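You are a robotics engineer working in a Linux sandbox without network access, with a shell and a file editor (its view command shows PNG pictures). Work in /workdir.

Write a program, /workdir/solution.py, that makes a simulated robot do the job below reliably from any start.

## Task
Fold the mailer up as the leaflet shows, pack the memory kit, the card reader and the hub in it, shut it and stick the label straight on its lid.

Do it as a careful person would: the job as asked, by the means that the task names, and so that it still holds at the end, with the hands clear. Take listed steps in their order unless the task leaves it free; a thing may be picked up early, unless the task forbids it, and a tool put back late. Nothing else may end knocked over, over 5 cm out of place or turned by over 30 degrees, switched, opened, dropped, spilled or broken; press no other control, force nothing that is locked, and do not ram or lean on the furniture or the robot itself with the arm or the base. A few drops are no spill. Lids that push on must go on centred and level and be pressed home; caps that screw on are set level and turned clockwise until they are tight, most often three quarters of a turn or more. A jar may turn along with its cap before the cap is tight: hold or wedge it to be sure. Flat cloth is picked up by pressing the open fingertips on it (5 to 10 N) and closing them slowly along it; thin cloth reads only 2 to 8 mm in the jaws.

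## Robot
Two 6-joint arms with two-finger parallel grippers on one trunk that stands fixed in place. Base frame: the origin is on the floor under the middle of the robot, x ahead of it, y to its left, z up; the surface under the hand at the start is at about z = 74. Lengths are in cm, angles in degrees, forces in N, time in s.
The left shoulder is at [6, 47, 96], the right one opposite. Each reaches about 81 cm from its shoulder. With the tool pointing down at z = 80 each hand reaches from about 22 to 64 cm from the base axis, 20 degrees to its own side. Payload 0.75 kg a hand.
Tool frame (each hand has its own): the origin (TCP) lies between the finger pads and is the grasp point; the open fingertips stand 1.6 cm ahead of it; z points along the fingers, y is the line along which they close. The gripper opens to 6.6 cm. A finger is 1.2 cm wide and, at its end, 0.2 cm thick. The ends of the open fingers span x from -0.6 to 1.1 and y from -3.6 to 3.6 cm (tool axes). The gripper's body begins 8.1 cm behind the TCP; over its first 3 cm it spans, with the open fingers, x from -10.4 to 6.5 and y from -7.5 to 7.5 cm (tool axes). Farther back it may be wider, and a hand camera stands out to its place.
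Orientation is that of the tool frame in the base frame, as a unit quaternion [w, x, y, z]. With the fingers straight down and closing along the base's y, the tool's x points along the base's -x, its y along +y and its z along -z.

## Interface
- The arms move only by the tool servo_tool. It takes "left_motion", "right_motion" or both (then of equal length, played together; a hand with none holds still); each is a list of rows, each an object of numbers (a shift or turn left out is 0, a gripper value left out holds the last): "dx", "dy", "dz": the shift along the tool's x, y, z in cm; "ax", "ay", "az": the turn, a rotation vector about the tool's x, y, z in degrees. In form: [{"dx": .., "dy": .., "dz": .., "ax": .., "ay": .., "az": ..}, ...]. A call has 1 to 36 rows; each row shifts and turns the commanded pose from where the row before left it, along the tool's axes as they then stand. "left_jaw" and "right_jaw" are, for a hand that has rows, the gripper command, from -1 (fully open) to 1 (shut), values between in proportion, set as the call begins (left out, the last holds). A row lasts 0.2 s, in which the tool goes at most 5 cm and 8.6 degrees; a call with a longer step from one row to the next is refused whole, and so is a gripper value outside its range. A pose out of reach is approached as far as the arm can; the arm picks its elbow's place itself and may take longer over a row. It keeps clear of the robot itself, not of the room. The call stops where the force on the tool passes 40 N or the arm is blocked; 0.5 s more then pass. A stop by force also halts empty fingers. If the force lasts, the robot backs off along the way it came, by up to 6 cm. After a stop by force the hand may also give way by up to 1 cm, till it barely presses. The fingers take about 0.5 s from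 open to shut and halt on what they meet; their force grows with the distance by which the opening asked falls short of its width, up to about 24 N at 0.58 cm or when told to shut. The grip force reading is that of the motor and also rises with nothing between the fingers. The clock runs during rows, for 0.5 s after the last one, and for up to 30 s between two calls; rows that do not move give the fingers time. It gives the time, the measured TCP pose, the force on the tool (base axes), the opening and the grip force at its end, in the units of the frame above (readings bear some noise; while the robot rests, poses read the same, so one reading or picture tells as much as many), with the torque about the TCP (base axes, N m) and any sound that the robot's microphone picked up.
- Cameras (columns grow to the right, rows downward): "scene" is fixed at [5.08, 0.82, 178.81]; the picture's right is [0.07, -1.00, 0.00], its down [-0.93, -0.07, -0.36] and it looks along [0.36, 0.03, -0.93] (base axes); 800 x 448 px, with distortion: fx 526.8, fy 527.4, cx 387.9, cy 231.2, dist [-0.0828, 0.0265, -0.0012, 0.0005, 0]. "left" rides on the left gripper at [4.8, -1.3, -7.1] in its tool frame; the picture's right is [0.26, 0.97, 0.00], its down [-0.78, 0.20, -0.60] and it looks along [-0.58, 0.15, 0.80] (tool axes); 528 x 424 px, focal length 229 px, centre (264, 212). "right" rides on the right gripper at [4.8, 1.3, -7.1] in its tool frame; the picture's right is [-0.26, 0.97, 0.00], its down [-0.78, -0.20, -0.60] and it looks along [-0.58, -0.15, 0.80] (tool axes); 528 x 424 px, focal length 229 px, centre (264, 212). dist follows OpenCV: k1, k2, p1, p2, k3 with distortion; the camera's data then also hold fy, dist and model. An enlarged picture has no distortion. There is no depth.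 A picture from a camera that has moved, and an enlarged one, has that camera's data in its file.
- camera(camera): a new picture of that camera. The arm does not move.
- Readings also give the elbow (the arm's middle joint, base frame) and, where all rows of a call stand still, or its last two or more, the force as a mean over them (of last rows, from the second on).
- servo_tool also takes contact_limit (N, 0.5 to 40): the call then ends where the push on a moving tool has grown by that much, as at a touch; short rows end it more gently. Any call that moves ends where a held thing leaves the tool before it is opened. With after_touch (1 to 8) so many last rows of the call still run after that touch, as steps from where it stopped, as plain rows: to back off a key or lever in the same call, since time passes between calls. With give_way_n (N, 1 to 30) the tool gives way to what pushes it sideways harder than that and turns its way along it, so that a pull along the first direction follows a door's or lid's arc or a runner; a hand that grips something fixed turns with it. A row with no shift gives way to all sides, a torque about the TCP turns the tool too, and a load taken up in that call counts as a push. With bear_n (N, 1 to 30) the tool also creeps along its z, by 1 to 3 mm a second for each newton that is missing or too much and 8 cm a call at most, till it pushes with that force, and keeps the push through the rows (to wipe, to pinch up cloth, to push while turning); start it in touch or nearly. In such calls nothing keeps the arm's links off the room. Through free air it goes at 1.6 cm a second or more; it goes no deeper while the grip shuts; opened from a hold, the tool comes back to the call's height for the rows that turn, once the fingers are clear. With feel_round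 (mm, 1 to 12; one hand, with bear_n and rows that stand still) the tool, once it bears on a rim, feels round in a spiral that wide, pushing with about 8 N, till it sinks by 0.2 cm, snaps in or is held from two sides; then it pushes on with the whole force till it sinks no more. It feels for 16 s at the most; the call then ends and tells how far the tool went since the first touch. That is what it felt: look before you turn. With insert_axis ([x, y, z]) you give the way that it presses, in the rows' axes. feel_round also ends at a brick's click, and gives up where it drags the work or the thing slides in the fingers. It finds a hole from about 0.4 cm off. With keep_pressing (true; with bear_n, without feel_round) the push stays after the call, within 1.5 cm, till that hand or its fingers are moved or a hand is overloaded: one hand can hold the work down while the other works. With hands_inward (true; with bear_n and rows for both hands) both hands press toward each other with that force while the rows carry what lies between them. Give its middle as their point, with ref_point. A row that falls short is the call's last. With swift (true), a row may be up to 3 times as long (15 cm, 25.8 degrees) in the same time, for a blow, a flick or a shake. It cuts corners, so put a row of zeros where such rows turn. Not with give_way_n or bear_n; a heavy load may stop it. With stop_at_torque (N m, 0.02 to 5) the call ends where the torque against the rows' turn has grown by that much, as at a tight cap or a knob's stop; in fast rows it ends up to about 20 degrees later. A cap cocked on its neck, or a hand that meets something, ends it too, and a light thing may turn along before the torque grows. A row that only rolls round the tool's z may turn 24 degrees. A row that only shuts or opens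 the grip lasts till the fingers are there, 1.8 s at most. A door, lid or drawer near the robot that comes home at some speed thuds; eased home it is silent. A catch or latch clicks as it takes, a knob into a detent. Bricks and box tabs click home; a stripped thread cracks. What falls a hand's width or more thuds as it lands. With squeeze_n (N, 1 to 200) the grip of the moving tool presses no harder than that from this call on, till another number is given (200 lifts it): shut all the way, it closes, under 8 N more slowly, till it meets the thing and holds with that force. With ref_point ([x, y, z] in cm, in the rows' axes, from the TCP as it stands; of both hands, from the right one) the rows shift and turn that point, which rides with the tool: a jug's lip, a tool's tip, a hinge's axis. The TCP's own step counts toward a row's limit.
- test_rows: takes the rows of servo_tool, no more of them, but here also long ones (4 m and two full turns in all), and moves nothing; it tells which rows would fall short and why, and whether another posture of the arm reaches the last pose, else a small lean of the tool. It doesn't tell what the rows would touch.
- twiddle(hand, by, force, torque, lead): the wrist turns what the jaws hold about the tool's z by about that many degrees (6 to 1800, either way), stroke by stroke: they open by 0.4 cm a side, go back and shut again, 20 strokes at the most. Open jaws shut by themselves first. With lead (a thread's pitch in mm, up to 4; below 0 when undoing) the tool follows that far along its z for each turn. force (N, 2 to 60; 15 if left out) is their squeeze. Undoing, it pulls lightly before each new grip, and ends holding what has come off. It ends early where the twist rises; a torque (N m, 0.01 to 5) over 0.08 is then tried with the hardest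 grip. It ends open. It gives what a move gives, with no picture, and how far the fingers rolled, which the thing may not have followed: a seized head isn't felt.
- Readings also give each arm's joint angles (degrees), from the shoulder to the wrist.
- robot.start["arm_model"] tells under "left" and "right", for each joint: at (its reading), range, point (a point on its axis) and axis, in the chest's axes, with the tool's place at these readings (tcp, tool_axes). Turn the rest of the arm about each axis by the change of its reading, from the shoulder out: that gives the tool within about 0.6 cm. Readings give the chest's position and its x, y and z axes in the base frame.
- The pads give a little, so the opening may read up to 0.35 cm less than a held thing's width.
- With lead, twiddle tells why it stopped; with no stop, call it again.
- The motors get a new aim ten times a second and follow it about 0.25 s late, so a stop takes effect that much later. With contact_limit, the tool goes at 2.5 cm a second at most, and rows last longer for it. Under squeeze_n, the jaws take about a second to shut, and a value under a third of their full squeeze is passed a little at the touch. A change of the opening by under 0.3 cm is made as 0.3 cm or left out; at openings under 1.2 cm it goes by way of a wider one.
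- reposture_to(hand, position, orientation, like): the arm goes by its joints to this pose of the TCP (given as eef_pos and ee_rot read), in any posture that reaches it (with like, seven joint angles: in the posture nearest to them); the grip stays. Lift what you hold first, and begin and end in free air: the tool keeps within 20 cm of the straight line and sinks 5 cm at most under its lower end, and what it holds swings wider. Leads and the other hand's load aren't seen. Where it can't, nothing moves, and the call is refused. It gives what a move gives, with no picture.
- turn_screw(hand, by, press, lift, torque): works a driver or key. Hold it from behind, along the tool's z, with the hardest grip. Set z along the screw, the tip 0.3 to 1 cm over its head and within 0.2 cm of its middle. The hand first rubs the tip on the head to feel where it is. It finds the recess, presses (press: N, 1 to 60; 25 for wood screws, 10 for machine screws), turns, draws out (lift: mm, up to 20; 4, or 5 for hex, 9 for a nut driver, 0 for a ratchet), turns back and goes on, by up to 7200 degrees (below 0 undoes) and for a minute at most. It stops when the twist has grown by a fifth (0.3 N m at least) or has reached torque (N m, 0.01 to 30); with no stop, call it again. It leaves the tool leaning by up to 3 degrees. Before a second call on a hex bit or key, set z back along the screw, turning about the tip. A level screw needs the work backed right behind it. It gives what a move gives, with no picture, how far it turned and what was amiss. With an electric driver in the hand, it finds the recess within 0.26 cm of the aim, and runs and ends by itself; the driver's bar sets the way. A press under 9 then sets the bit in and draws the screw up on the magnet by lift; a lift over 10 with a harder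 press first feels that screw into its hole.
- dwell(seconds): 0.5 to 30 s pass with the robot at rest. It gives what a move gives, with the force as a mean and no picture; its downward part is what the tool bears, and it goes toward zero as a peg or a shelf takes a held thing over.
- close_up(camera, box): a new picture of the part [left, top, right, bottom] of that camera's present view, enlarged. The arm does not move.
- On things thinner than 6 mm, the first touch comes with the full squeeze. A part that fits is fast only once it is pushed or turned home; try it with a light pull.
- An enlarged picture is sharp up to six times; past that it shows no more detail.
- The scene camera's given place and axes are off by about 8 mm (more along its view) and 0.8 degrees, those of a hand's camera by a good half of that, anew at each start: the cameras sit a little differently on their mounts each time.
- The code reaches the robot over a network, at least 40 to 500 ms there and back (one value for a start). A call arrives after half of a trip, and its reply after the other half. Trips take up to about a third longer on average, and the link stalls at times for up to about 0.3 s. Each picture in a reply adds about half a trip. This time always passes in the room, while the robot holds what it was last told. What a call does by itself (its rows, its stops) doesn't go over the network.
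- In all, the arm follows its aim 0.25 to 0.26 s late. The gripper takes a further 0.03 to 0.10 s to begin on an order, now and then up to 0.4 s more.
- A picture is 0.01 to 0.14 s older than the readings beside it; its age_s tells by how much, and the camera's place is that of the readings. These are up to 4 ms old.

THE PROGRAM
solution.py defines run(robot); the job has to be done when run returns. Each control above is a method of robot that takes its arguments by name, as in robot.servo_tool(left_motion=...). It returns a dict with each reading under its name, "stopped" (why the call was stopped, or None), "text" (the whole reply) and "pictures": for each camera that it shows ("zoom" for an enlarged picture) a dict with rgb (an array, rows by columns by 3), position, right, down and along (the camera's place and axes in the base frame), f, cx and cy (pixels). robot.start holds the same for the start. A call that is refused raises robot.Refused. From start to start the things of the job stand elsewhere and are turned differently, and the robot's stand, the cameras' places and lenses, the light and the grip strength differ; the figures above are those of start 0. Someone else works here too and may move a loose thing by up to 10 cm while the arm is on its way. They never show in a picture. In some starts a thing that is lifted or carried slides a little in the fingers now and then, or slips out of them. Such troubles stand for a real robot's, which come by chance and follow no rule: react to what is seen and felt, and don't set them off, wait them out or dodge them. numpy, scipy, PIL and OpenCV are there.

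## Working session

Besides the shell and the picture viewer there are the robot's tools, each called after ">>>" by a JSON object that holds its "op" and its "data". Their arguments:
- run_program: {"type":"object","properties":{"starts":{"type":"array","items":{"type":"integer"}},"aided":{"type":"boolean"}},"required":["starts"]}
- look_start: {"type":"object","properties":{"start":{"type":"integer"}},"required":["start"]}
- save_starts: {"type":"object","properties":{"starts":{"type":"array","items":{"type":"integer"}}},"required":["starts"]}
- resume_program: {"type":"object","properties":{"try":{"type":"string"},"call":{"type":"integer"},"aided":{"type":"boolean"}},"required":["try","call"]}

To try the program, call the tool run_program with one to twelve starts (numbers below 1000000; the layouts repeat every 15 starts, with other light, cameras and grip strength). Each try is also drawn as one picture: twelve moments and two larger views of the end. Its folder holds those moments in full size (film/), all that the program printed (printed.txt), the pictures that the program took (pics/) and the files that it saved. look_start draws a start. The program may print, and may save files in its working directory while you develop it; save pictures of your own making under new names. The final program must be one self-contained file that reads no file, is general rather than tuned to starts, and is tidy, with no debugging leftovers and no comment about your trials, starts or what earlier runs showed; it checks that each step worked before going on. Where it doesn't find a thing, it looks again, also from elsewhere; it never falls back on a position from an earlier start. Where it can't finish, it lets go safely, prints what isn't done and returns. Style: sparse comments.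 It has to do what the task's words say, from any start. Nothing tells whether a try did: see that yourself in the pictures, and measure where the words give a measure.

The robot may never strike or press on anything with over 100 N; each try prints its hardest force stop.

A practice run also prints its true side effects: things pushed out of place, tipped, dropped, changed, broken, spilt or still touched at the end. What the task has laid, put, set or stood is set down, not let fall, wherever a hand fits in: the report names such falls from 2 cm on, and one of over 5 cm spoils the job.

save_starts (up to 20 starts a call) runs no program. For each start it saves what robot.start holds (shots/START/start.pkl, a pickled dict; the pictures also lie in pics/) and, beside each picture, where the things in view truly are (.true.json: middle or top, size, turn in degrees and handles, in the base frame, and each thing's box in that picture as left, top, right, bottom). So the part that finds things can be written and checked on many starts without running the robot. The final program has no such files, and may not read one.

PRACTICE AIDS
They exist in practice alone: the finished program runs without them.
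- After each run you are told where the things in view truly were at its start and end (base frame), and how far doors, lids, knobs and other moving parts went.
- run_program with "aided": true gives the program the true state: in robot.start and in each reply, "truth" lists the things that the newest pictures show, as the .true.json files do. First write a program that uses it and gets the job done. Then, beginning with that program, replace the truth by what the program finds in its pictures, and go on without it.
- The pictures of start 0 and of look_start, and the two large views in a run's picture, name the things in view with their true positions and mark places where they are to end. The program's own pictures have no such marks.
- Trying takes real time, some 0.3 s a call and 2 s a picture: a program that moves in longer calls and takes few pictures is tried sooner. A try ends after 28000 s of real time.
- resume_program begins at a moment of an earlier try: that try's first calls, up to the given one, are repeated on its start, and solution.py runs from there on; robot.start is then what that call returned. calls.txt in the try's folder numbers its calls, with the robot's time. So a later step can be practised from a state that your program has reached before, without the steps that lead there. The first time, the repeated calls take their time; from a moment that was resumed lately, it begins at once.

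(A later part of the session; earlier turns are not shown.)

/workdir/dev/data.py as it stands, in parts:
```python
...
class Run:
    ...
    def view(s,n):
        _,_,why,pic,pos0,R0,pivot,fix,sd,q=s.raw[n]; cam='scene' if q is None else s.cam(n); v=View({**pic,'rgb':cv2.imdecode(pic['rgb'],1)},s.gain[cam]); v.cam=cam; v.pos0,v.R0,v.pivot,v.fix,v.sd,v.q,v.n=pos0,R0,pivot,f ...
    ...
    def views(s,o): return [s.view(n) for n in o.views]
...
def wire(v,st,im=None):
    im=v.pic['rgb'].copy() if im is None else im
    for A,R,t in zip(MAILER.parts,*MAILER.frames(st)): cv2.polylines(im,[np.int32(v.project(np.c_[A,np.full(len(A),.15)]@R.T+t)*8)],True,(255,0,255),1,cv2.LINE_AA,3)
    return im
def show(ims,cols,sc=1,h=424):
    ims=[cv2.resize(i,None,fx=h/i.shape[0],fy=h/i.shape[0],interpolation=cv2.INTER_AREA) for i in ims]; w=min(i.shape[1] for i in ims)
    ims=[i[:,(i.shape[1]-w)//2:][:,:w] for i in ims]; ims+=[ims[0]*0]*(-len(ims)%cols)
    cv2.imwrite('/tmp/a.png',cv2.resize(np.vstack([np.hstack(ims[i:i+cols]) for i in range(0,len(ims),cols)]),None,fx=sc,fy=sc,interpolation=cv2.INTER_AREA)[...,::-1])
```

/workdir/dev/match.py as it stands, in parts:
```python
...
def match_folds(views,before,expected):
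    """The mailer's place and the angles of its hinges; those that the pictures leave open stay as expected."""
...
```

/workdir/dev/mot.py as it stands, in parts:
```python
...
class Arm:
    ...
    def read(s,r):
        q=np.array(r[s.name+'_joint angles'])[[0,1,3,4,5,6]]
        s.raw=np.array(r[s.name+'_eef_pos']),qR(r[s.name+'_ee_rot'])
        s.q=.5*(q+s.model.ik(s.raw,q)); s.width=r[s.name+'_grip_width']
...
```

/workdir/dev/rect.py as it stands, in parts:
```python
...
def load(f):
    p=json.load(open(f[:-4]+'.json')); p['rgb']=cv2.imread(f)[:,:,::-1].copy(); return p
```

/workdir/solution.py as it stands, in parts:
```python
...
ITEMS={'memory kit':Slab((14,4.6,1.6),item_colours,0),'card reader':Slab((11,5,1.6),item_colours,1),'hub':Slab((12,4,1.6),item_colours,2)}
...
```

```bash
cd /workdir/dev && cat data.py tvis.py dry.py tplan.py l.sh load.py lay2.py mont.py; ls ../runs | tail -12; ls ../runs/067_start7 | head -30
```

```text
exec(open('/workdir/dev/load.py').read())
import os,json
ST=pickle.load(open('/workdir/shots/3/start.pkl','rb')); CH={h:Chain(ST['arm_model'][h],np.array(ST['chest position'])) for h in HANDS}
def records(path):
    f=open(path,'rb')
    while True:
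        try: yield pickle.load(f)
        except EOFError: return
class Run:
    def __init__(s,name):
        s.dir=glob.glob('/workdir/runs/%s*'%name)[0]; s.name=s.dir.split('/')[-1]; R=list(records(s.dir+'/data.pkl')); s.raw={r[1]:r for r in R if r[0]=='view'}
        s.obs=[SimpleNamespace(why=r[1],views=r[2],st=r[3],exp=r[4],true=r[5],seen=r[6]) for r in R if r[0]=='obs']; s.slabs=[r for r in R if r[0]=='slab']; s.all=R
        S=pickle.load(open('/workdir/shots/%d/start.pkl'%(int(s.name.split('start')[1])%15),'rb'))['pictures']
        s.gain={}
        for c in('scene','left','right'):
            d=json.load(open(s.dir+'/pics/000_%s.json'%c)) if os.path.exists(s.dir+'/pics/000_%s.json'%c) else None
            s.gain[c]=white_balance({**d,'rgb':cv2.imread(s.dir+'/pics/000_%s.png'%c)[...,::-1]} if d else S[c])
    def view(s,n):
        _,_,why,pic,pos0,R0,pivot,fix,sd,q=s.raw[n]; cam='scene' if q is None else s.cam(n); v=View({**pic,'rgb':cv2.imdecode(pic['rgb'],1)},s.gain[cam]); v.cam=cam; v.pos0,v.R0,v.pivot,v.fix,v.sd,v.q,v.n=pos0,R0,pivot,fix.copy(),sd,q,n; return v
    def cam(s,n):
        r=s.raw[n]
        if 'cam' in r[3]: return r[3]['cam']
        return min(HANDS,key=lambda h:np.linalg.norm(CH[h].fk(r[9])[0]-r[4]))
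    def views(s,o): return [s.view(n) for n in o.views]
def draw(v,st,sc=1,shape=None,im=None):
    im=cv2.resize(v.pic['rgb'],None,fx=sc,fy=sc) if im is None else im; i,p,px,n,_=(shape or MAILER).outline(v,st)
    for q in px: cv2.circle(im,tuple(np.int32(((q+.5)*sc-.5)*8)),6,(255,0,255),-1,cv2.LINE_AA,3)
    return im
def wire(v,st,im=None):
    im=v.pic['rgb'].copy() if im is None else im
    for A,R,t in zip(MAILER.parts,*MAILER.frames(st)): cv2.polylines(im,[np.int32(v.project(np.c_[A,np.full(len(A),.15)]@R.T+t)*8)],True,(255,0,255),1,cv2.LINE_AA,3)
    return im
def show(ims,cols,sc=1,h=424):
    ims=[cv2.resize(i,None,fx=h/i.shape[0],fy=h/i.shape[0],interpolation=cv2.INTER_AREA) for i in ims]; w=min(i.shape[1] for i in ims)
    ims=[i[:,(i.shape[1]-w)//2:][:,:w] for i in ims]; ims+=[ims[0]*0]*(-len(ims)%cols)
    cv2.imwrite('/tmp/a.png',cv2.resize(np.vstack([np.hstack(ims[i:i+cols]) for i in range(0,len(ims),cols)]),None,fx=sc,fy=sc,interpolation=cv2.INTER_AREA)[...,::-1])
exec(open('/workdir/dev/data.py').read())
TOL=dict(front=2.5,back=3,lid=4,flap=8,outer=4,top=99,inner=6,ear=10,wing=8)
for name in sys.argv[1:]:
    r=Run(name); st=None; t=time.time(); print('##',r.name)
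    for i,o in enumerate(r.obs):
        if not o.true: continue
        before=dict(o.st) if st is None else {**st,**{k:o.st[k] for k in('x','y','yaw')}}
        st=match_folds(r.views(o),before,o.exp); T=o.true
        if i==0: d0={k:st[k]-T[k] for k in('x','y','yaw')}
        bad=['%s %.0f/%.0f'%(k,st[k],T[k]) for k in HINGES if k in o.seen and abs(st[k]-T[k])>TOL[k.rstrip('FBLR')] and not(k[:3]=='inn' and T['outer'+k[-1]]>80)]
        bad+=['%s %.1f'%(k,st[k]-T[k]-d0[k]) for k,tol in(('x',.25),('y',.25),('yaw',1.2)) if abs(st[k]-T[k]-d0[k])>tol]
        bad+=['(%s %.0f)'%(k,st[k]) for k in HINGES if k not in o.seen and abs(st[k]-{**before,**o.exp}[k])>15]
        if bad: print(i,o.why,*bad)
    print('%.1fs each'%((time.time()-t)/len(r.obs)))
# dry run of the whole job: perfect tracking through the real IK; reports reach and clearances
exec(open('/workdir/dev/load.py').read())
from scipy.spatial import cKDTree
ST=pickle.load(open('/workdir/shots/3/start.pkl','rb'))
pose=lambda t:dict(x=t['centre'][0],y=t['centre'][1],z=t['centre'][2]-t.get('size',[0,0,0])[2]/2,yaw=t['yaw'])
class Dry(Job):
    clicks=2
    def play(s,paths,forces,jaw=None,free=False,**kw):
        f=sys._getframe()
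        while f.f_code.co_filename=='mot' or f.f_code.co_name in('play','feel'): f=f.f_back
        o=s.out.setdefault('%s:%d'%(f.f_code.co_name,f.f_lineno),{}); s.rows+=len(next(iter(paths.values())))+3.5
        def note(k,v): o[k]=min(o.get(k,99),v)
        for h,w in (jaw or {}).items(): s.arm[h].width=w
        for i in range(len(next(iter(paths.values())))):
            for h,v in paths.items():
                a=s.arm[h]; p,R=v[i]; q0=a.aim; t=(s.c+s.G@(p-R@a.tip),s.G@R); a.step(t,forces[h][i]); a.q=a.aim.copy()
                e=np.linalg.norm(a.pose()[0]-t[0])
                if e>.1: note('short'+h[0],-e)
                m=np.minimum(a.aim-a.chain.range[:,0],a.chain.range[:,1]-a.aim); note(f'lim{h[0]}{m.argmin()}',m.min()-3)
                if np.abs(a.aim-q0).max()>25: note('jump'+h[0],-np.abs(a.aim-q0).max())
            if i%2: continue
            W={}
            for h,a in s.arm.items():
                p,R=a.pose(); W[h]=hand_parts(h,a.width)[::2]@R.T+p-[0,0,TABLE]
                if h in paths:
                    note('plat'+h[0],box_distance(W[h],PLATFORM))
                    if s.tray and 'label' not in f.f_code.co_name: note('feed'+h[0],box_distance(W[h],s.obstacles()[1])+.5)
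            note('hands',cKDTree(W['left']).query(W['right'])[0].min())
    def hand_view(s,*a,**k): pass
    scene_view=hand_view
    def feel(s,h,p,R): s.land(**{h:(np.r_[p[:2],0],R)})
    def pinch(s,h): s.grip(**{h:0}); return True
    def bear_down(s,h,arc,angle,goal): s.path([goal],**{h:arc})
    def estimate(s,views,expected): return {**s.st,**expected}
    def locate(s,slab,*a): return pose(s.L['label']) if slab is LABEL else pose(s.L[[n for n in ITEMS if ITEMS[n] is slab][0]])
    def holds(s,name,h): return True
    def calibrate(s): s.clear_view(); return True
    def route(s,goal): s.moves+=' (%d,%d,%d)'%tuple(goal.values()); return super().route(goal)
Slab.fit=lambda s,views,st,*a:(pose(j.L['order tray']) if s is TRAY else st,dict(hits=99,share=1))
for k in map(int,sys.argv[1:]):
    j=Dry(SimpleNamespace(start=ST)); j.L=LAY[k]; j.out={}; j.rows=0; j.moves=''; m=pose(LAY[k]['mailer']); m.pop('z'); j.st.update(m); j.work()
    print(k,'%ds'%(j.rows*.2),j.moves,'\n   ','; '.join(k+' '+' '.join('%s %.1f'%(n,v) for n,v in o.items() if v<1.2) for k,o in j.out.items() if min(o.values())<1.2))
exec(open('/workdir/dev/load.py').read())
ST=pickle.load(open('/workdir/shots/3/start.pkl','rb'))
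pose=lambda t:dict(x=t['centre'][0],y=t['centre'][1],yaw=t['yaw'])
class P(Job):
    def park(s): pass
    def observe(s,*a,**k): pass
    def drag(s,r): s.out+=' >(%d,%d,%d)'%tuple(r[-1].values())+('v' if np.hypot(r[0]['x']*2-r[1]['x']-s.st['x'],r[0]['y']*2-r[1]['y']-s.st['y'])>1 else '')
    carry=drag
for k in map(int,sys.argv[1:]):
    j=P(SimpleNamespace(start=ST)); j.st.update(pose(LAY[k]['mailer'])); j.tray=pose(LAY[k]['order tray']); j.label=pose(LAY[k]['label']); j.out=''
    t=time.time(); j.plan(); t=time.time()-t
    for step in STEPS:
        hands=j.position(step); w=[w for w in j.ways[step.name] if w.hands==hands][0]
        j.out+=' %s%s:%.1f'%(''.join(x[0] for x in step.name.split()[2:]),'' if len(step.hands)==1 else hands[0][0].upper(),w.margin(j,np.array([[j.st['x'],j.st['y']]]),j.st['yaw'])[0])
        j.st.update({k:w.st[k] for k in HINGES})
    print(k,'%.0fs'%t,j.out)
# l.sh N [regex] [width]: logs of the last N runs
for d in $(ls -d /workdir/runs/* | sort | tail -${1:-1}); do echo "## $(basename $d)"; grep -E "${2:-.}" $d/log.txt | cut -c1-${3:-220}; done
import sys,glob,time
for f in ('base','kin','model','vis','match','mot','fold','place','job','steps'): exec(compile(open(f'/workdir/dev/{f}.py').read(),f,'exec'))
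exec(open('/workdir/dev/lay2.py').read())
import json,glob
LAY={}
for s in range(15):
    LAY[s]={}
    for f in glob.glob(f'/workdir/shots/{s}/pics/*.true.json'):
        d=json.load(open(f))
        for t in (d if isinstance(d,list) else d['things']): LAY[s][t['name']]=t
for s,(x,y,a) in {5:(46.6,47.8,-31),7:(52.3,42.7,-3),9:(49.1,46.3,28),10:(42,23.8,68)}.items(): LAY[s].setdefault('order tray',dict(centre=[x,y,74.4],yaw=a))
import sys
from PIL import Image, ImageDraw
# usage: mont.py out cols scale files...
out,cols,sc=sys.argv[1],int(sys.argv[2]),float(sys.argv[3])
fs=sys.argv[4:]
ims=[Image.open(f).convert('RGB') for f in fs]
ims=[i.resize((int(i.width*sc),int(i.height*sc)),Image.LANCZOS) for i in ims]
w=max(i.width for i in ims);h=max(i.height for i in ims)
W=Image.new('RGB',(w*cols,h*((len(ims)+cols-1)//cols)))
d=ImageDraw.Draw(W)
for k,i in enumerate(ims):
    W.paste(i,((k%cols)*w,(k//cols)*h)); d.text(((k%cols)*w+3,(k//cols)*h+3),fs[k].split('/')[-1][:-4],fill=(255,0,255))
W.save(out)
059_start3
060_start3
061_start3
062_start3
063_start3
064_start3
065_start3
066_start3
067_start3
067_start5
067_start7
067_start8
calls.txt
data.pkl
film
film.png
log.txt
pics
printed.txt
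solution.py
```

```bash
cd /workdir/dev && cat ../runs/067_start7/log.txt | cut -c1-200
```

```text
calibrate True x=36.0 y=15.3 yaw=-89.5 (36.1, 14.9, 74.1, -90.0, 0) [-0.06 -0.64  0.37  0.85  1.02 -0.58]
   fit locate memory kit x=53.6 y=52.7 yaw=-179.0 z=74.4 160 0.98 true (53.7, 51.6, 75.2, 0.0, 0)
   fit locate card reader x=54.1 y=45.0 yaw=-179.4 z=74.4 119 0.85 true (53.7, 44.0, 75.2, 0.0, 0)
   fit locate hub x=54.2 y=37.3 yaw=-179.2 z=74.4 90 0.66 true (53.7, 36.4, 75.2, 0.0, 0)
   fit locate label x=38.9 y=-26.1 yaw=-65.0 z=81.5 101 0.84 true (38.8, -26.5, 81.5, -66.0, 0)
   fit survey order tray x=53.6 y=44.9 yaw=-179.0 z=74.0 327 0.91 true (53.7, 44.0, 74.4, 0.0, 0)
  work t55 (36.1, 14.9, 74.1, -90.0, 0) d(-0.2 0.4 0.6)
== 1 [0] raising the front wall call 40 t55
   move x=37.5 y=11.6 yaw=-89.7 > x=39.0 y=8.0 yaw=-90.0
  position t72 (38.9, 8.4, 74.2, -91.0, 0) d(-0.0 0.5 0.5)
   feel left -0.10
  front_wall t98 (39.0, 8.5, 74.1, -92.0, 0) d(0.0 0.4 0.9) front=4
== 2 [0] raising the front wall call 73 t98
   feel left -0.02
  front_wall t137 (39.6, 8.3, 74.1, -93.0, 0) d(-0.0 0.4 0.2) front=86 earFR=-10(-3) earFL=-10
== 3 [1] raising the back wall call 96 t137
   move x=37.8 y=9.9 yaw=-87.4 > x=36.0 y=11.0 yaw=-82.0
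  position t157 (35.8, 10.6, 74.2, -82.0, 0) d(-0.0 0.4 0.2)
   feel left -0.09
  back_wall t186 (35.6, 10.5, 74.1, -82.0, 0) d(0.0 0.5 0.9) back=-0 lid=18?
== 4 [1] raising the back wall call 134 t186
  back_wall t247 (36.1, 10.7, 74.2, -80.0, 0) d(-0.0 0.4 0.3) back=87? lid=-33?(-37) earBR=0?(-39) earBL=-39
== 5 [2] folding the right front ear in call 172 t247
  fold_ear t277 (37.7, 12.0, 74.1, -69.0, 0) d(0.0 0.5 0.2) lid=-37 earFR=8(88)
== 6 [2] folding the right front ear in call 186 t277
   move x=37.9 y=13.8 yaw=-79.4 > x=38.0 y=15.0 yaw=-90.0
  position t299 (37.7, 14.2, 74.1, -90.0, 0) d(-0.1 0.4 0.3) back=80? lid=-28?(-37)
  fold_ear t328 (37.7, 14.2, 74.1, -90.0, 0) d(-0.1 0.4 0.3) front=69 lid=-38 earFR=88
== 7 [3] folding the right back ear in call 216 t328
  fold_ear t349 (37.7, 14.2, 74.1, -90.0, 0) d(-0.0 0.5 0.6) earBR=0?(88)
== 8 [4] folding the left front ear in call 227 t349
   move x=36.3 y=9.8 yaw=-89.7 > x=35.0 y=5.0 yaw=-90.0
  position t373 (33.6, 4.6, 74.2, -90.0, 0) d(0.0 0.5 0.9) front=86? lid=-34?(-38)
   move x=34.3 y=5.0 yaw=-89.5 > x=35.0 y=5.0 yaw=-90.0
  position t389 (34.7, 4.4, 74.2, -90.0, 0) d(0.0 0.4 0.4)
  fold_ear t418 (34.7, 4.4, 74.1, -90.0, 0) d(-0.0 0.3 0.4) front=72 lid=-38 earBR=-38(88) earFL=89(85)
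== 9 [5] folding the left back ear in call 272 t418
  fold_ear t440 (34.6, 4.4, 74.1, -90.0, 0) d(0.1 0.3 0.4) earBL=89
== 10 [6] rolling the left side wall over call 282 t440
   feel left 0.06
  side_wall t464 (34.6, 4.3, 74.1, -90.0, 0) d(0.0 0.3 0.4) outerL=5?(1) topL=-13?(0) innerL=17
== 11 [6] rolling the left side wall over call 298 t464
  side_wall t484 (34.6, 4.4, 74.1, -90.0, 0) d(0.1 0.3 0.4) outerL=33? topL=1(-4) innerL=19(23)
== 12 [6] rolling the left side wall over call 311 t484
  !! 343 roll_side heard: click, click
  roll_side t560 (33.4, 4.5, 74.1, -92.0, 0) d(0.1 0.4 0.5) front=88 back=85?(88) lid=-32?(-38) outerL=90 topL=80(95) innerL=99(94) earFL=90(75) earBL=90
== 13 [7] rolling the right side wall over call 358 t560
   move x=32.7 y=6.5 yaw=-92.7 > x=32.0 y=8.0 yaw=-94.0
  position t576 (31.9, 7.6, 74.1, -94.0, 0) d(-0.1 0.4 0.5)
   feel right -0.15
  side_wall t618 (31.9, 7.7, 74.1, -94.0, 0) d(-0.1 0.4 0.8) back=88 lid=-39 outerR=4?(1) topR=-11?(-0) innerR=17
== 14 [7] rolling the right side wall over call 398 t618
  side_wall t638 (31.9, 7.7, 74.1, -94.0, 0) d(0.0 0.4 0.9) outerR=32? topR=1 innerR=19
== 15 [7] rolling the right side wall over call 411 t638
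  !! 436 roll_side heard: click, click
  roll_side t707 (31.5, 7.8, 74.2, -93.0, 0) d(-0.1 0.4 -0.1) front=89? back=85?(89) lid=-34?(-39) outerR=90 topR=80(104) innerR=99(83) earFR=90(86) earBR=-37?(90) topL=95(81) innerL=85(99)
== 16 [8] locking the right side wall call 453 t707
  lock_side t720 (31.5, 8.2, 74.1, -93.0, 0) d(-0.1 0.5 -0.0) lid=-30?(-39) topR=80(99) innerR=99(86)
== 17 [9] locking the left side wall call 465 t720
  lock_side t734 (31.5, 8.4, 74.2, -93.0, 0) d(-0.1 0.5 0.1) lid=-34?(-39) topL=95(105) innerL=86
== 18 [10] folding the right wing call 477 t734
  fold_wing t779 (31.7, 8.2, 74.1, -93.0, 0) d(-0.0 0.4 0.1) lid=-35?(-42) wingR=92(79)
== 19 [11] folding the left wing call 501 t779
  fold_wing t823 (31.6, 8.1, 74.1, -93.0, 0) d(0.1 0.5 0.2) lid=-37?(-42) wingL=92(87)
== 20 [12] folding the flap call 525 t823
  !! 536 fold_flap stopped in row 2 (left hand): the held thing left the tool; the commanded pose is now the measured one
  fold_flap t858 (30.9, 9.5, 74.1, -100.0, 0) d(-0.1 0.4 0.6) lid=-45?(-40) flap=0?(65)
== 21 [13] packing the memory kit call 552 t858
   move x=30.9 y=10.0 yaw=-94.7 > x=31.0 y=10.0 yaw=-90.0
  position t875 (31.1, 9.6, 74.1, -90.0, 0) d(-0.1 0.4 -0.0) lid=-40?
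   fit sight_item memory kit x=53.2 y=52.3 yaw=180.6 z=74.3 76 0.93 true (53.7, 51.6, 75.2, 0.0, 0)
   fit sight_item memory kit x=53.0 y=52.3 yaw=180.7 z=74.2 76 0.93 true (53.7, 51.6, 75.2, 0.0, 0)
   fit in_hand memory kit x=26.9 y=31.3 z=79.6 yaw=89.8 pitch=-1 45 0.63 true (27.2, 31.8, 80.6, -91.0, 0)
   fit in_hand memory kit x=31.2 y=10.7 z=76.8 yaw=89.3 pitch=0 25 0.36 true (31.1, 10.8, 77.9, -91.0, 0)
  pack t916 (30.8, 9.7, 74.1, -90.0, 0) d(-0.1 0.4 0.5) back=81?(86) lid=-33?(-40) flap=64? earBR=-65?(90)
== 22 [14] packing the card reader call 591 t916
   fit sight_item card reader x=53.5 y=44.7 yaw=180.6 z=74.2 56 0.80 true (53.7, 44.0, 75.2, 0.0, 0)
   fit sight_item card reader x=53.2 y=44.7 yaw=180.8 z=74.1 65 0.93 true (53.7, 44.0, 75.2, 0.0, 0)
   fit in_hand card reader x=26.7 y=32.1 z=79.7 yaw=90.5 pitch=1 36 0.55 true (27.0, 32.0, 80.7, -91.0, 0)
   fit in_hand card reader x=31.1 y=11.3 z=78.2 yaw=88.8 pitch=2 16 0.25 true (31.0, 11.1, 79.3, -91.0, 0)
  pack t957 (30.8, 9.7, 74.1, -90.0, 0) d(-0.1 0.4 0.5)
== 23 [15] packing the hub call 616 t957
   fit sight_item hub x=53.5 y=37.1 yaw=180.7 z=74.3 53 0.78 true (53.7, 36.4, 75.2, 0.0, 0)
   fit sight_item hub x=53.3 y=37.1 yaw=181.1 z=74.2 61 0.90 true (53.7, 36.4, 75.2, 0.0, 0)
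   fit in_hand hub x=26.7 y=32.0 z=79.4 yaw=90.3 pitch=5 44 0.72 true (26.9, 31.9, 80.6, -90.0, 1)
   fit in_hand hub x=31.2 y=10.9 z=79.9 yaw=90.4 pitch=2 17 0.28 true (31.1, 10.6, 81.2, -90.0, 0)
  pack t997 (30.8, 9.7, 74.1, -90.0, 0) d(-0.1 0.4 0.5)
== 24 [16] shutting the lid call 641 t997
  shut t1050 (29.7, 10.4, 74.1, -90.0, 0) d(-0.1 0.3 0.9) back=184?(92) lid=-137?(84) flap=64?(87)
== 25 [17] sticking the label on call 675 t1050
   fit locate label x=38.9 y=-26.1 yaw=-65.0 z=81.5 99 0.82 true (38.8, -26.5, 81.5, -66.0, 0)
   fit stick_label label x=29.8 y=9.0 z=85.0 yaw=-88.8 pitch=-27 roll=-7 54 0.90 true (29.7, 8.7, 84.8, -88.0, 27)
DONE t1135
```

View /workdir/runs/067_start7/film.png

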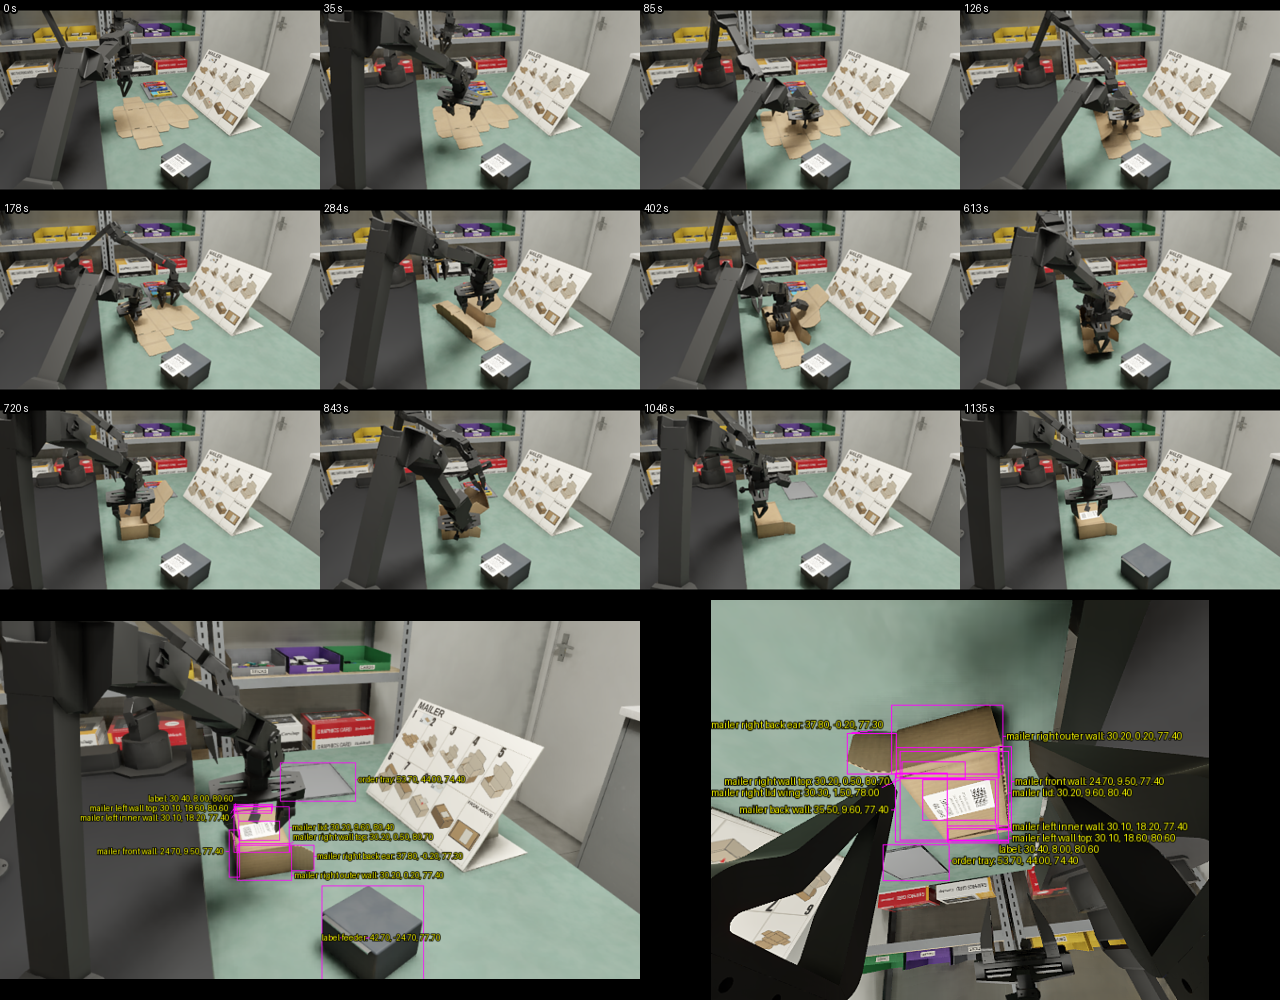

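```bash
cd /workdir/dev && for k in 5 8; do echo "#### $k"; grep -v "fit " ../runs/067_start$k/log.txt | cut -c1-200; done; cat ../runs/067_start7/printed.txt | cut -c1-600 | head -30
```

```text
#### 5
calibrate True x=33.8 y=8.6 yaw=-128.9 (34.3, 8.9, 74.1, -129.0, 0) [ 0.01 -0.64  0.06  0.39 -2.15  0.  ]
  work t68 (34.3, 8.9, 74.1, -129.0, 0) d(-0.5 -0.2 0.1)
== 1 [0] raising the front wall call 40 t68
   move x=36.9 y=7.3 yaw=-109.4 > x=40.0 y=6.0 yaw=-90.0
  position t91 (38.8, 6.3, 74.2, -100.0, 0) d(-0.5 -0.3 0.3)
   feel left -0.32
  front_wall t123 (39.0, 6.4, 74.1, -101.0, 0) d(-0.4 -0.3 -0.1) front=5
== 2 [0] raising the front wall call 73 t123
   feel left 0.03
  front_wall t166 (39.6, 6.2, 74.1, -103.0, 0) d(-0.4 -0.3 0.3) front=85 earFR=-8(-4) earFL=-8
== 3 [1] raising the back wall call 95 t166
   move x=37.6 y=8.0 yaw=-94.3 > x=36.0 y=10.0 yaw=-86.0
  position t190 (36.2, 10.1, 74.2, -86.0, 0) d(-0.4 -0.2 0.1)
   feel left 0.15
  back_wall t222 (36.2, 9.9, 74.1, -86.0, 0) d(-0.4 -0.2 -0.5) back=-0 lid=21?
== 4 [1] raising the back wall call 132 t222
  back_wall t293 (36.8, 9.8, 74.1, -84.0, 0) d(-0.5 -0.3 -0.2) back=88? lid=-29?(-36) earBR=1?(-42) earBL=-42
== 5 [2] folding the right front ear in call 170 t293
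  fold_ear t327 (38.2, 11.0, 74.1, -74.0, 0) d(-0.6 -0.2 -0.5) lid=-37 earFR=5(88)
== 6 [2] folding the right front ear in call 184 t327
   move x=38.8 y=10.4 yaw=-82.2 > x=40.0 y=10.0 yaw=-90.0
  position t353 (40.1, 9.8, 74.1, -90.0, 0) d(-0.4 -0.2 0.3) back=79?(83) lid=-28?(-37)
  fold_ear t385 (41.6, 11.2, 74.1, -81.0, 0) d(-0.6 -0.3 -0.2) back=84 lid=-37 earFR=10(87)
== 7 [2] folding the right front ear in call 214 t385
   move x=40.5 y=10.4 yaw=-85.6 > x=40.0 y=10.0 yaw=-90.0
  position t411 (40.3, 10.2, 74.1, -89.0, 0) d(-0.4 -0.3 0.0) back=78?(82) lid=-29?(-37)
  fold_ear t443 (40.3, 10.2, 74.1, -89.0, 0) d(-0.5 -0.3 -0.0) front=70 back=82 lid=-38 earFR=89
== 8 [3] folding the right back ear in call 244 t443
  fold_ear t467 (40.4, 10.3, 74.1, -88.0, 0) d(-0.5 -0.3 -0.5) earBR=1?(88)
== 9 [4] folding the left front ear in call 255 t467
   move x=38.5 y=7.0 yaw=-89.2 > x=37.0 y=4.0 yaw=-90.0
  position t495 (36.4, 4.4, 74.1, -89.0, 0) d(-0.4 -0.2 -0.2) front=85? back=78?(81) lid=-30?(-38)
  fold_ear t528 (36.4, 4.4, 74.1, -89.0, 0) d(-0.5 -0.3 -0.2) front=71 back=81 lid=-38 earBR=-42(88) earFL=90
== 10 [5] folding the left back ear in call 286 t528
  fold_ear t553 (36.3, 4.3, 74.1, -89.0, 0) d(-0.4 -0.3 0.0) earBL=90
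== 11 [6] rolling the left side wall over call 296 t553
   feel left -0.08
  side_wall t582 (36.4, 4.3, 74.1, -89.0, 0) d(-0.4 -0.3 -0.1) outerL=4?(0) topL=-10?(0) innerL=14
== 12 [6] rolling the left side wall over call 313 t582
  side_wall t605 (36.4, 4.3, 74.1, -89.0, 0) d(-0.5 -0.3 -0.2) outerL=33? topL=1(-4) innerL=16(19)
== 13 [6] rolling the left side wall over call 326 t605
  !! 349 roll_side stopped in row 4 (left hand): the force on the tool passed its limit at 40 N 
  !! 352 roll_side stopped in row 4 (left hand): the held thing left the tool; the commanded pose is now the measured one
  roll_side t699 (35.6, 3.5, 74.1, -89.0, 0) d(-0.4 -0.2 -0.6) front=85 back=81?(86) lid=-33?(-39) outerL=90 topL=70(97) innerL=109(95) earFL=90 earBL=90
== 14 [7] rolling the right side wall over call 376 t699
   feel right -0.18
  side_wall t748 (35.6, 3.6, 74.1, -89.0, 0) d(-0.4 -0.2 -0.5) back=86 lid=-39 topR=-9?(-0) innerR=12
== 15 [7] rolling the right side wall over call 402 t748
  side_wall t771 (35.6, 3.6, 74.1, -89.0, 0) d(-0.4 -0.2 -0.3) outerR=32? topR=1 innerR=15
== 16 [7] rolling the right side wall over call 415 t771
  !! 435 roll_side stopped in row 4 (right hand): the held thing left the tool; the commanded pose is now the measured one
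  roll_side t860 (35.8, 3.4, 74.2, -89.0, 0) d(-0.5 -0.2 0.3) front=86 back=76?(80) lid=-32?(-39) outerR=90 topR=74(96) innerR=105(90) earFR=90(84) earBR=-42?(90) outerL=52(81) topL=58(68) innerL=54(1
== 17 [8] locking the right side wall call 461 t860
  !! 466 seat heard: click, click
  lock_side t877 (35.8, 3.3, 74.2, -89.0, 0) d(-0.5 -0.2 0.0) topR=90(102) innerR=89(84)
== 18 [9] locking the left side wall call 473 t877
  lock_side t894 (35.8, 3.3, 74.2, -89.0, 0) d(-0.5 -0.2 -0.1) topL=53(73) innerL=63(80)
== 19 [9] locking the left side wall call 485 t894
  lock_side t910 (35.8, 3.3, 74.1, -89.0, 0) d(-0.5 -0.3 -0.1) topL=58(72) innerL=58(78)
== 20 [9] locking the left side wall call 497 t910
  lock_side t927 (35.8, 3.3, 74.1, -89.0, 0) d(-0.5 -0.3 -0.2) topL=58(76) innerL=60(78)
== 21 [9] locking the left side wall call 509 t927
  lock_side t944 (35.8, 3.3, 74.1, -89.0, 0) d(-0.5 -0.3 -0.1) topL=57(74) innerL=60(79)
STUCK locking the left side wall did not work
#### 8
calibrate True x=37.3 y=-8.8 yaw=-108.8 (37.3, -8.7, 74.1, -109.0, 0) [ 0.2  -0.54 -0.58 -0.77  0.61  0.22]
  work t52 (37.3, -8.7, 74.1, -109.0, 0) d(-0.0 -0.1 0.2)
== 1 [0] raising the front wall call 40 t52
   move x=37.6 y=-9.4 yaw=-103.4 > x=38.0 y=-10.0 yaw=-98.0
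  position t67 (37.8, -9.6, 74.2, -101.0, 0) d(-0.0 -0.1 0.0)
   feel left -0.08
  front_wall t92 (38.2, -9.4, 74.1, -102.0, 0) d(-0.0 -0.2 0.0) front=5
== 2 [0] raising the front wall call 73 t92
   move x=38.1 y=-9.8 yaw=-100.0 > x=38.0 y=-10.0 yaw=-98.0
  position t111 (38.3, -9.4, 74.2, -101.0, 0) d(-0.1 -0.1 -0.7)
   move x=38.1 y=-9.8 yaw=-99.8 > x=38.0 y=-10.0 yaw=-98.0
  position t126 (38.3, -9.5, 74.2, -100.0, 0) d(-0.1 -0.1 -0.3)
   feel left 0.03
  front_wall t168 (38.8, -9.5, 74.1, -101.0, 0) d(0.0 -0.1 -0.1) front=93(75) earFR=-34(3) earFL=-34(7)
== 3 [1] raising the back wall call 130 t168
   feel right 0.02
  back_wall t198 (38.7, -9.6, 74.1, -101.0, 0) d(0.0 0.0 -0.2) front=88 back=-0 lid=18?
== 4 [1] raising the back wall call 153 t198
  back_wall t257 (39.1, -9.9, 74.2, -102.0, 0) d(-0.0 -0.1 -0.7) back=87? lid=-32?(-36) earBR=-38 earBL=0?(-38)
== 5 [2] folding the right front ear in call 191 t257
   move x=37.5 y=-3.5 yaw=-96.3 > x=36.0 y=3.0 yaw=-90.0
  position t275 (36.0, 2.7, 74.2, -90.0, 0) d(0.1 -0.1 0.2)
  fold_ear t304 (36.1, 2.7, 74.1, -89.0, 0) d(0.0 -0.1 -0.8) front=79 lid=-36 earFR=89(84) earBL=-38(-22)
== 6 [3] folding the right back ear in call 219 t304
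  fold_ear t326 (36.1, 2.7, 74.1, -89.0, 0) d(0.1 -0.0 -0.9) back=80 earBR=87
== 7 [4] folding the left front ear in call 229 t326
  fold_ear t362 (36.6, 2.3, 74.1, -91.0, 0) d(-0.0 -0.0 -0.1) front=74 earFL=90
== 8 [5] folding the left back ear in call 246 t362
  fold_ear t383 (36.5, 2.2, 74.1, -91.0, 0) d(0.1 -0.1 -0.0) back=66 earBL=85
== 9 [6] rolling the left side wall over call 256 t383
   move x=36.8 y=3.0 yaw=-90.5 > x=37.0 y=4.0 yaw=-90.0
  position t405 (35.0, 3.3, 74.1, -91.0, 0) d(0.1 -0.1 -0.3) front=91? lid=-32?(-37)
   feel left 0.01
  side_wall t436 (35.1, 3.3, 74.1, -91.0, 0) d(-0.0 -0.1 -0.3) innerL=14
== 10 [6] rolling the left side wall over call 293 t436
  side_wall t455 (35.1, 3.3, 74.1, -91.0, 0) d(0.3 0.2 -0.3) outerL=32? topL=1 innerL=16(21)
== 11 [6] rolling the left side wall over call 306 t455
  !! 333 roll_side stopped in row 4 (left hand): the held thing left the tool; the commanded pose is now the measured one
  roll_side t535 (36.3, 3.1, 74.1, -94.0, 0) d(0.1 -0.0 -0.2) front=92 back=83?(87) earFR=65(86) earBR=82 outerL=52 topL=52(62) innerL=65(86) earFL=89 earBL=85(90)
== 12 [6] rolling the left side wall over call 356 t535
   move x=36.7 y=3.5 yaw=-92.1 > x=37.0 y=4.0 yaw=-90.0
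  position t550 (37.1, 3.9, 74.1, -90.0, 0) d(-0.0 -0.1 0.1)
  roll_side t632 (37.9, -2.6, 74.1, -90.0, 0) d(-0.0 4.2 -1.2) front=91 back=88?(93) lid=-38 outerR=0(9) earFR=85(65) earBR=87(82) outerL=42(103) topL=56(84) innerL=62(95) earFL=88(100) earBL=85?
== 13 [6] rolling the left side wall over call 422 t632
  roll_side t715 (37.2, -6.7, 74.1, -84.0, 0) d(-0.3 3.8 -0.9) front=92 back=88?(81) outerL=24(88) topL=80(85) innerL=7(95) earFL=88(92) earBL=85(90)
== 14 [6] rolling the left side wall over call 473 t715
   move x=37.1 y=-1.4 yaw=-87.0 > x=37.0 y=4.0 yaw=-90.0
  position t732 (37.3, 4.0, 74.1, -90.0, 0) d(0.1 -0.0 -0.0) back=85? lid=-33?(-38)
  !! 513 roll_side stopped in row 3 (left hand): the force on the tool passed its limit at 47 N 
  !! 524 roll_side stopped in row 3 (left hand): the force on the tool passed its limit at 40 N 
  roll_side t824 (39.6, -2.2, 74.1, -88.0, 0) d(-0.2 5.1 -1.3) front=90(94) back=85?(95) lid=-37 outerL=18(77) topL=80(37) innerL=7(88) earFL=89 earBL=85(90)
== 15 [6] rolling the left side wall over call 543 t824
   move x=38.3 y=0.9 yaw=-89.0 > x=37.0 y=4.0 yaw=-90.0
  position t839 (37.1, 3.9, 74.1, -90.0, 0) d(0.1 -0.1 0.2) lid=-33?(-37)
  side_wall t869 (37.1, 3.9, 74.1, -90.0, 0) d(0.0 -0.1 0.3) outerL=25? topL=80(1) innerL=7(11)
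== 16 [6] rolling the left side wall over call 574 t869
  !! 595 roll_side stopped in row 3 (left hand): the force on the tool passed its limit at 48 N 
  !! 600 roll_side stopped in row 4 (left hand): the force on the tool passed its limit at 40 N 
  !! 606 roll_side stopped in row 3 (left hand): the force on the tool passed its limit at 40 N 
  roll_side t951 (39.5, -2.4, 74.1, -88.0, 0) d(-0.1 5.4 -0.9) front=90(95) back=86?(94) lid=-38 outerL=17(65) topL=80(59) innerL=7(90) earFL=89 earBL=85
STUCK rolling the left side wall over did not work
```

View /workdir/start0/pics/000_scene.png

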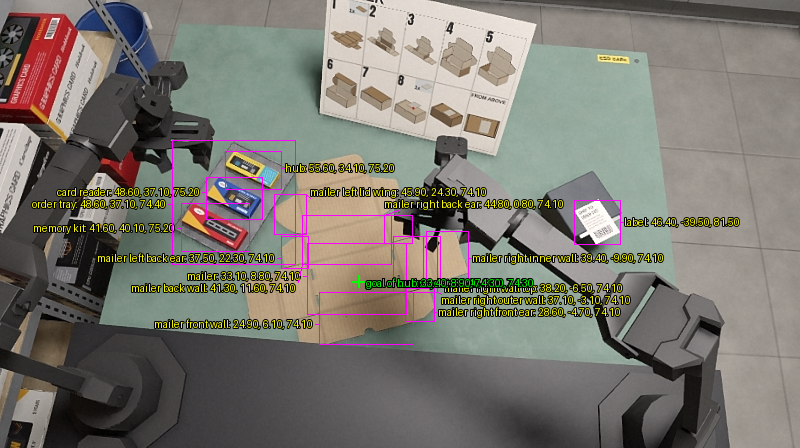

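```bash
cd /workdir/dev && (python tvis.py 067_start7 > /tmp/t7.txt & python tvis.py 067_start5 067_start8 > /tmp/t5.txt; wait); cat /tmp/t7.txt /tmp/t5.txt
```

```text
## 067_start7
6 back_wall (earBR -39)
10 fold_ear (earBR -39)
11 position (front 85)
19 side_wall front 85/89
20 side_wall front 85/89
21 roll_side (earBR -68)
28 pack earFL 77/90
29 pack earFL 76/90
30 pack earFL 77/90
31 shut earFL 74/90
3.1s each
## 067_start5
6 back_wall (earBR -42)
7 fold_ear earFR 88/5
11 fold_ear earFL 45/-8
12 fold_ear earFL 44/-8 (earBR -42)
13 position (front 85)
16 side_wall innerL 8/14
20 side_wall front 82/85
21 roll_side innerL 61/54 (earBR -53)
2.8s each
## 067_start8
4 position innerL 8/-0
5 front_wall wingR 118/0
6 back_wall earFL 111/-34
7 back_wall innerL 10/-0 (earBL -38)
8 position innerL 10/-0
13 position innerL 8/-0 (front 90)
14 side_wall front 87/90
15 side_wall innerL 22/16 x 0.3 y 0.3
19 roll_side innerL 36/7
20 position innerL 35/7
21 roll_side innerL 36/7
22 position innerL 35/7
23 side_wall front 86/90 innerL 35/7
24 roll_side innerL 33/7
2.8s each
```

```bash
cd /workdir/dev && cat > v1.py <<'E'
exec(open('/workdir/dev/data.py').read())
ims=[]
for spec in sys.argv[1:]:
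    name,i=spec.split(':'); r=Run(name); o=r.obs[int(i)]; V=r.views(o)
    before={**o.st}; st=match_folds(V,before,o.exp)
    print(spec,o.why,len(V),{k:(round(st[k]),round(o.true[k])) for k in st if k in o.true and abs(st[k]-o.true[k])>4})
    ims+=[wire(v,st) for v in V[-3:]]+[V[0].pic['rgb']*0]*(3-len(V[-3:]))
show(ims,3,1)
E
python v1.py 067_start5:7 067_start5:11 067_start8:5
```

```text
067_start5:7 fold_ear 2 {'earFR': (88, 5), 'earBR': (-38, 1)}
067_start5:11 fold_ear 2 {'earFR': (84, 89), 'earBR': (-39, 1), 'earFL': (37, -8)}
067_start8:5 front_wall 2 {}
```

View /tmp/a.png

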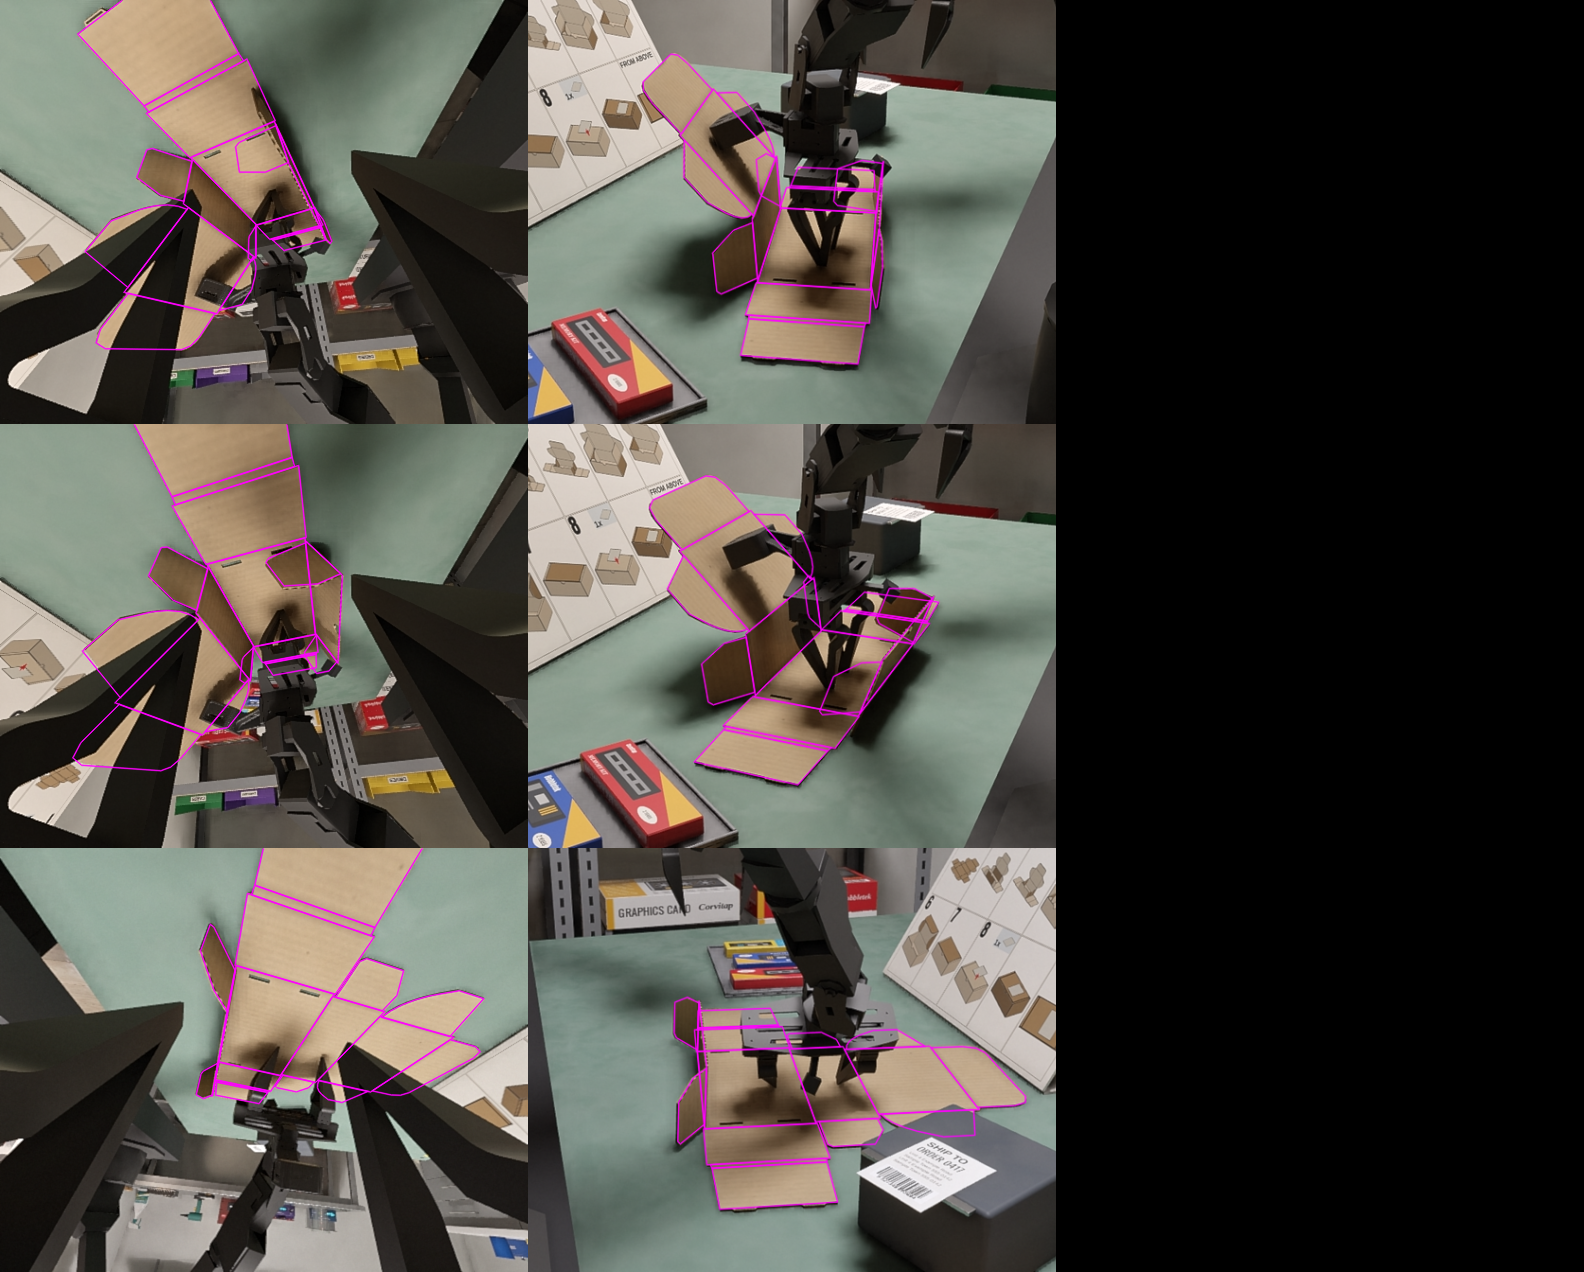

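```bash
cd /workdir/dev && cat > v2.py <<'E'
exec(open('/workdir/dev/data.py').read())
r=Run('067_start7')
S=[x for x in r.all if x[0]=='state']
for x in S[-4:]:
    th=x[4]['things']; print(x[1],{k:(th[k]['centre'],th[k]['yaw']) for k in th if k in ITEMS or k=='mailer'})
ims=[]
for x in r.slabs:
    if x[2] in('in_hand','stick_label'): ims.append(r.view(x[3][0]).pic['rgb'])
ims=ims[:2]+ims[3:4]+ims[5:]
for o in r.obs:
    if o.why=='pack': ims.append(r.views(o)[0].pic['rgb'])
o=r.obs[-1]; ims+=[v.pic['rgb'] for v in r.views(o)[:4]]
show(ims,4,.8)
import json
d=json.load(open('/workdir/start0/pics/000_scene.json')); print(d.keys())
for t in LAY[0].values():
    if 'now' not in t: print(t)
E
python v2.py
```

```text
22 {'mailer': ([30.8, 9.7, 74.1], -90.0), 'memory kit': ([30.8, 10.0, 75.1], -90.0), 'card reader': ([53.7, 44.0, 75.2], 0.0), 'hub': ([53.7, 36.4, 75.2], 0.0)}
23 {'mailer': ([30.8, 9.7, 74.1], -90.0), 'memory kit': ([30.9, 10.0, 75.1], -90.0), 'card reader': ([31.0, 11.3, 76.7], -91.0), 'hub': ([53.7, 36.4, 75.2], 0.0)}
24 {'mailer': ([30.8, 9.7, 74.1], -90.0), 'memory kit': ([30.9, 10.0, 75.1], -90.0), 'card reader': ([31.1, 11.3, 76.7], -91.0), 'hub': ([31.5, 10.3, 78.3], -90.0)}
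25 {'mailer': ([29.7, 10.4, 74.1], -90.0), 'memory kit': ([29.8, 10.7, 75.1], -90.0), 'card reader': ([30.0, 11.9, 76.7], -90.0), 'hub': ([30.5, 11.0, 78.3], -90.0)}
dict_keys(['position', 'right', 'down', 'along', 'f', 'cx', 'cy', 'fy', 'dist', 'model', 'age_s'])
{'name': 'mailer', 'centre': [33.1, 8.8, 74.1], 'size': [18.6, 10.8, 0.3], 'yaw': -71.0, 'tilt': 0, 'foot_top_z': [74.0, 74.3]}
{'name': 'memory kit', 'centre': [41.6, 40.1, 75.2], 'size': [14.0, 4.6, 1.6], 'yaw': 67.0, 'tilt': 0, 'foot_top_z': [74.4, 76.0], 'box': [248, 29, 352, 135]}
{'name': 'mailer inside', 'top': [33.4, 8.9, 74.3], 'size': [14.2, 8.1], 'yaw': -71.0}
{'name': 'card reader', 'centre': [48.6, 37.1, 75.2], 'size': [11.0, 5.0, 1.6], 'yaw': 67.0, 'tilt': 0, 'foot_top_z': [74.4, 76.0], 'box': [226, 92, 306, 168]}
{'name': 'hub', 'centre': [55.6, 34.1, 75.2], 'size': [12.0, 4.0, 1.6], 'yaw': 67.0, 'tilt': 0, 'foot_top_z': [74.4, 76.0], 'box': [200, 136, 274, 199]}
{'name': 'label', 'centre': [46.4, -39.5, 81.5], 'size': [6.0, 8.0, 0.0], 'yaw': -59.0, 'tilt': 0, 'foot_top_z': [81.4, 81.6]}
{'name': 'order tray', 'centre': [48.6, 37.1, 74.4], 'size': [17.0, 24.0, 0.8], 'yaw': 67.0, 'tilt': 0, 'foot_top_z': [74.0, 74.8], 'box': [186, 0, 370, 211]}
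```

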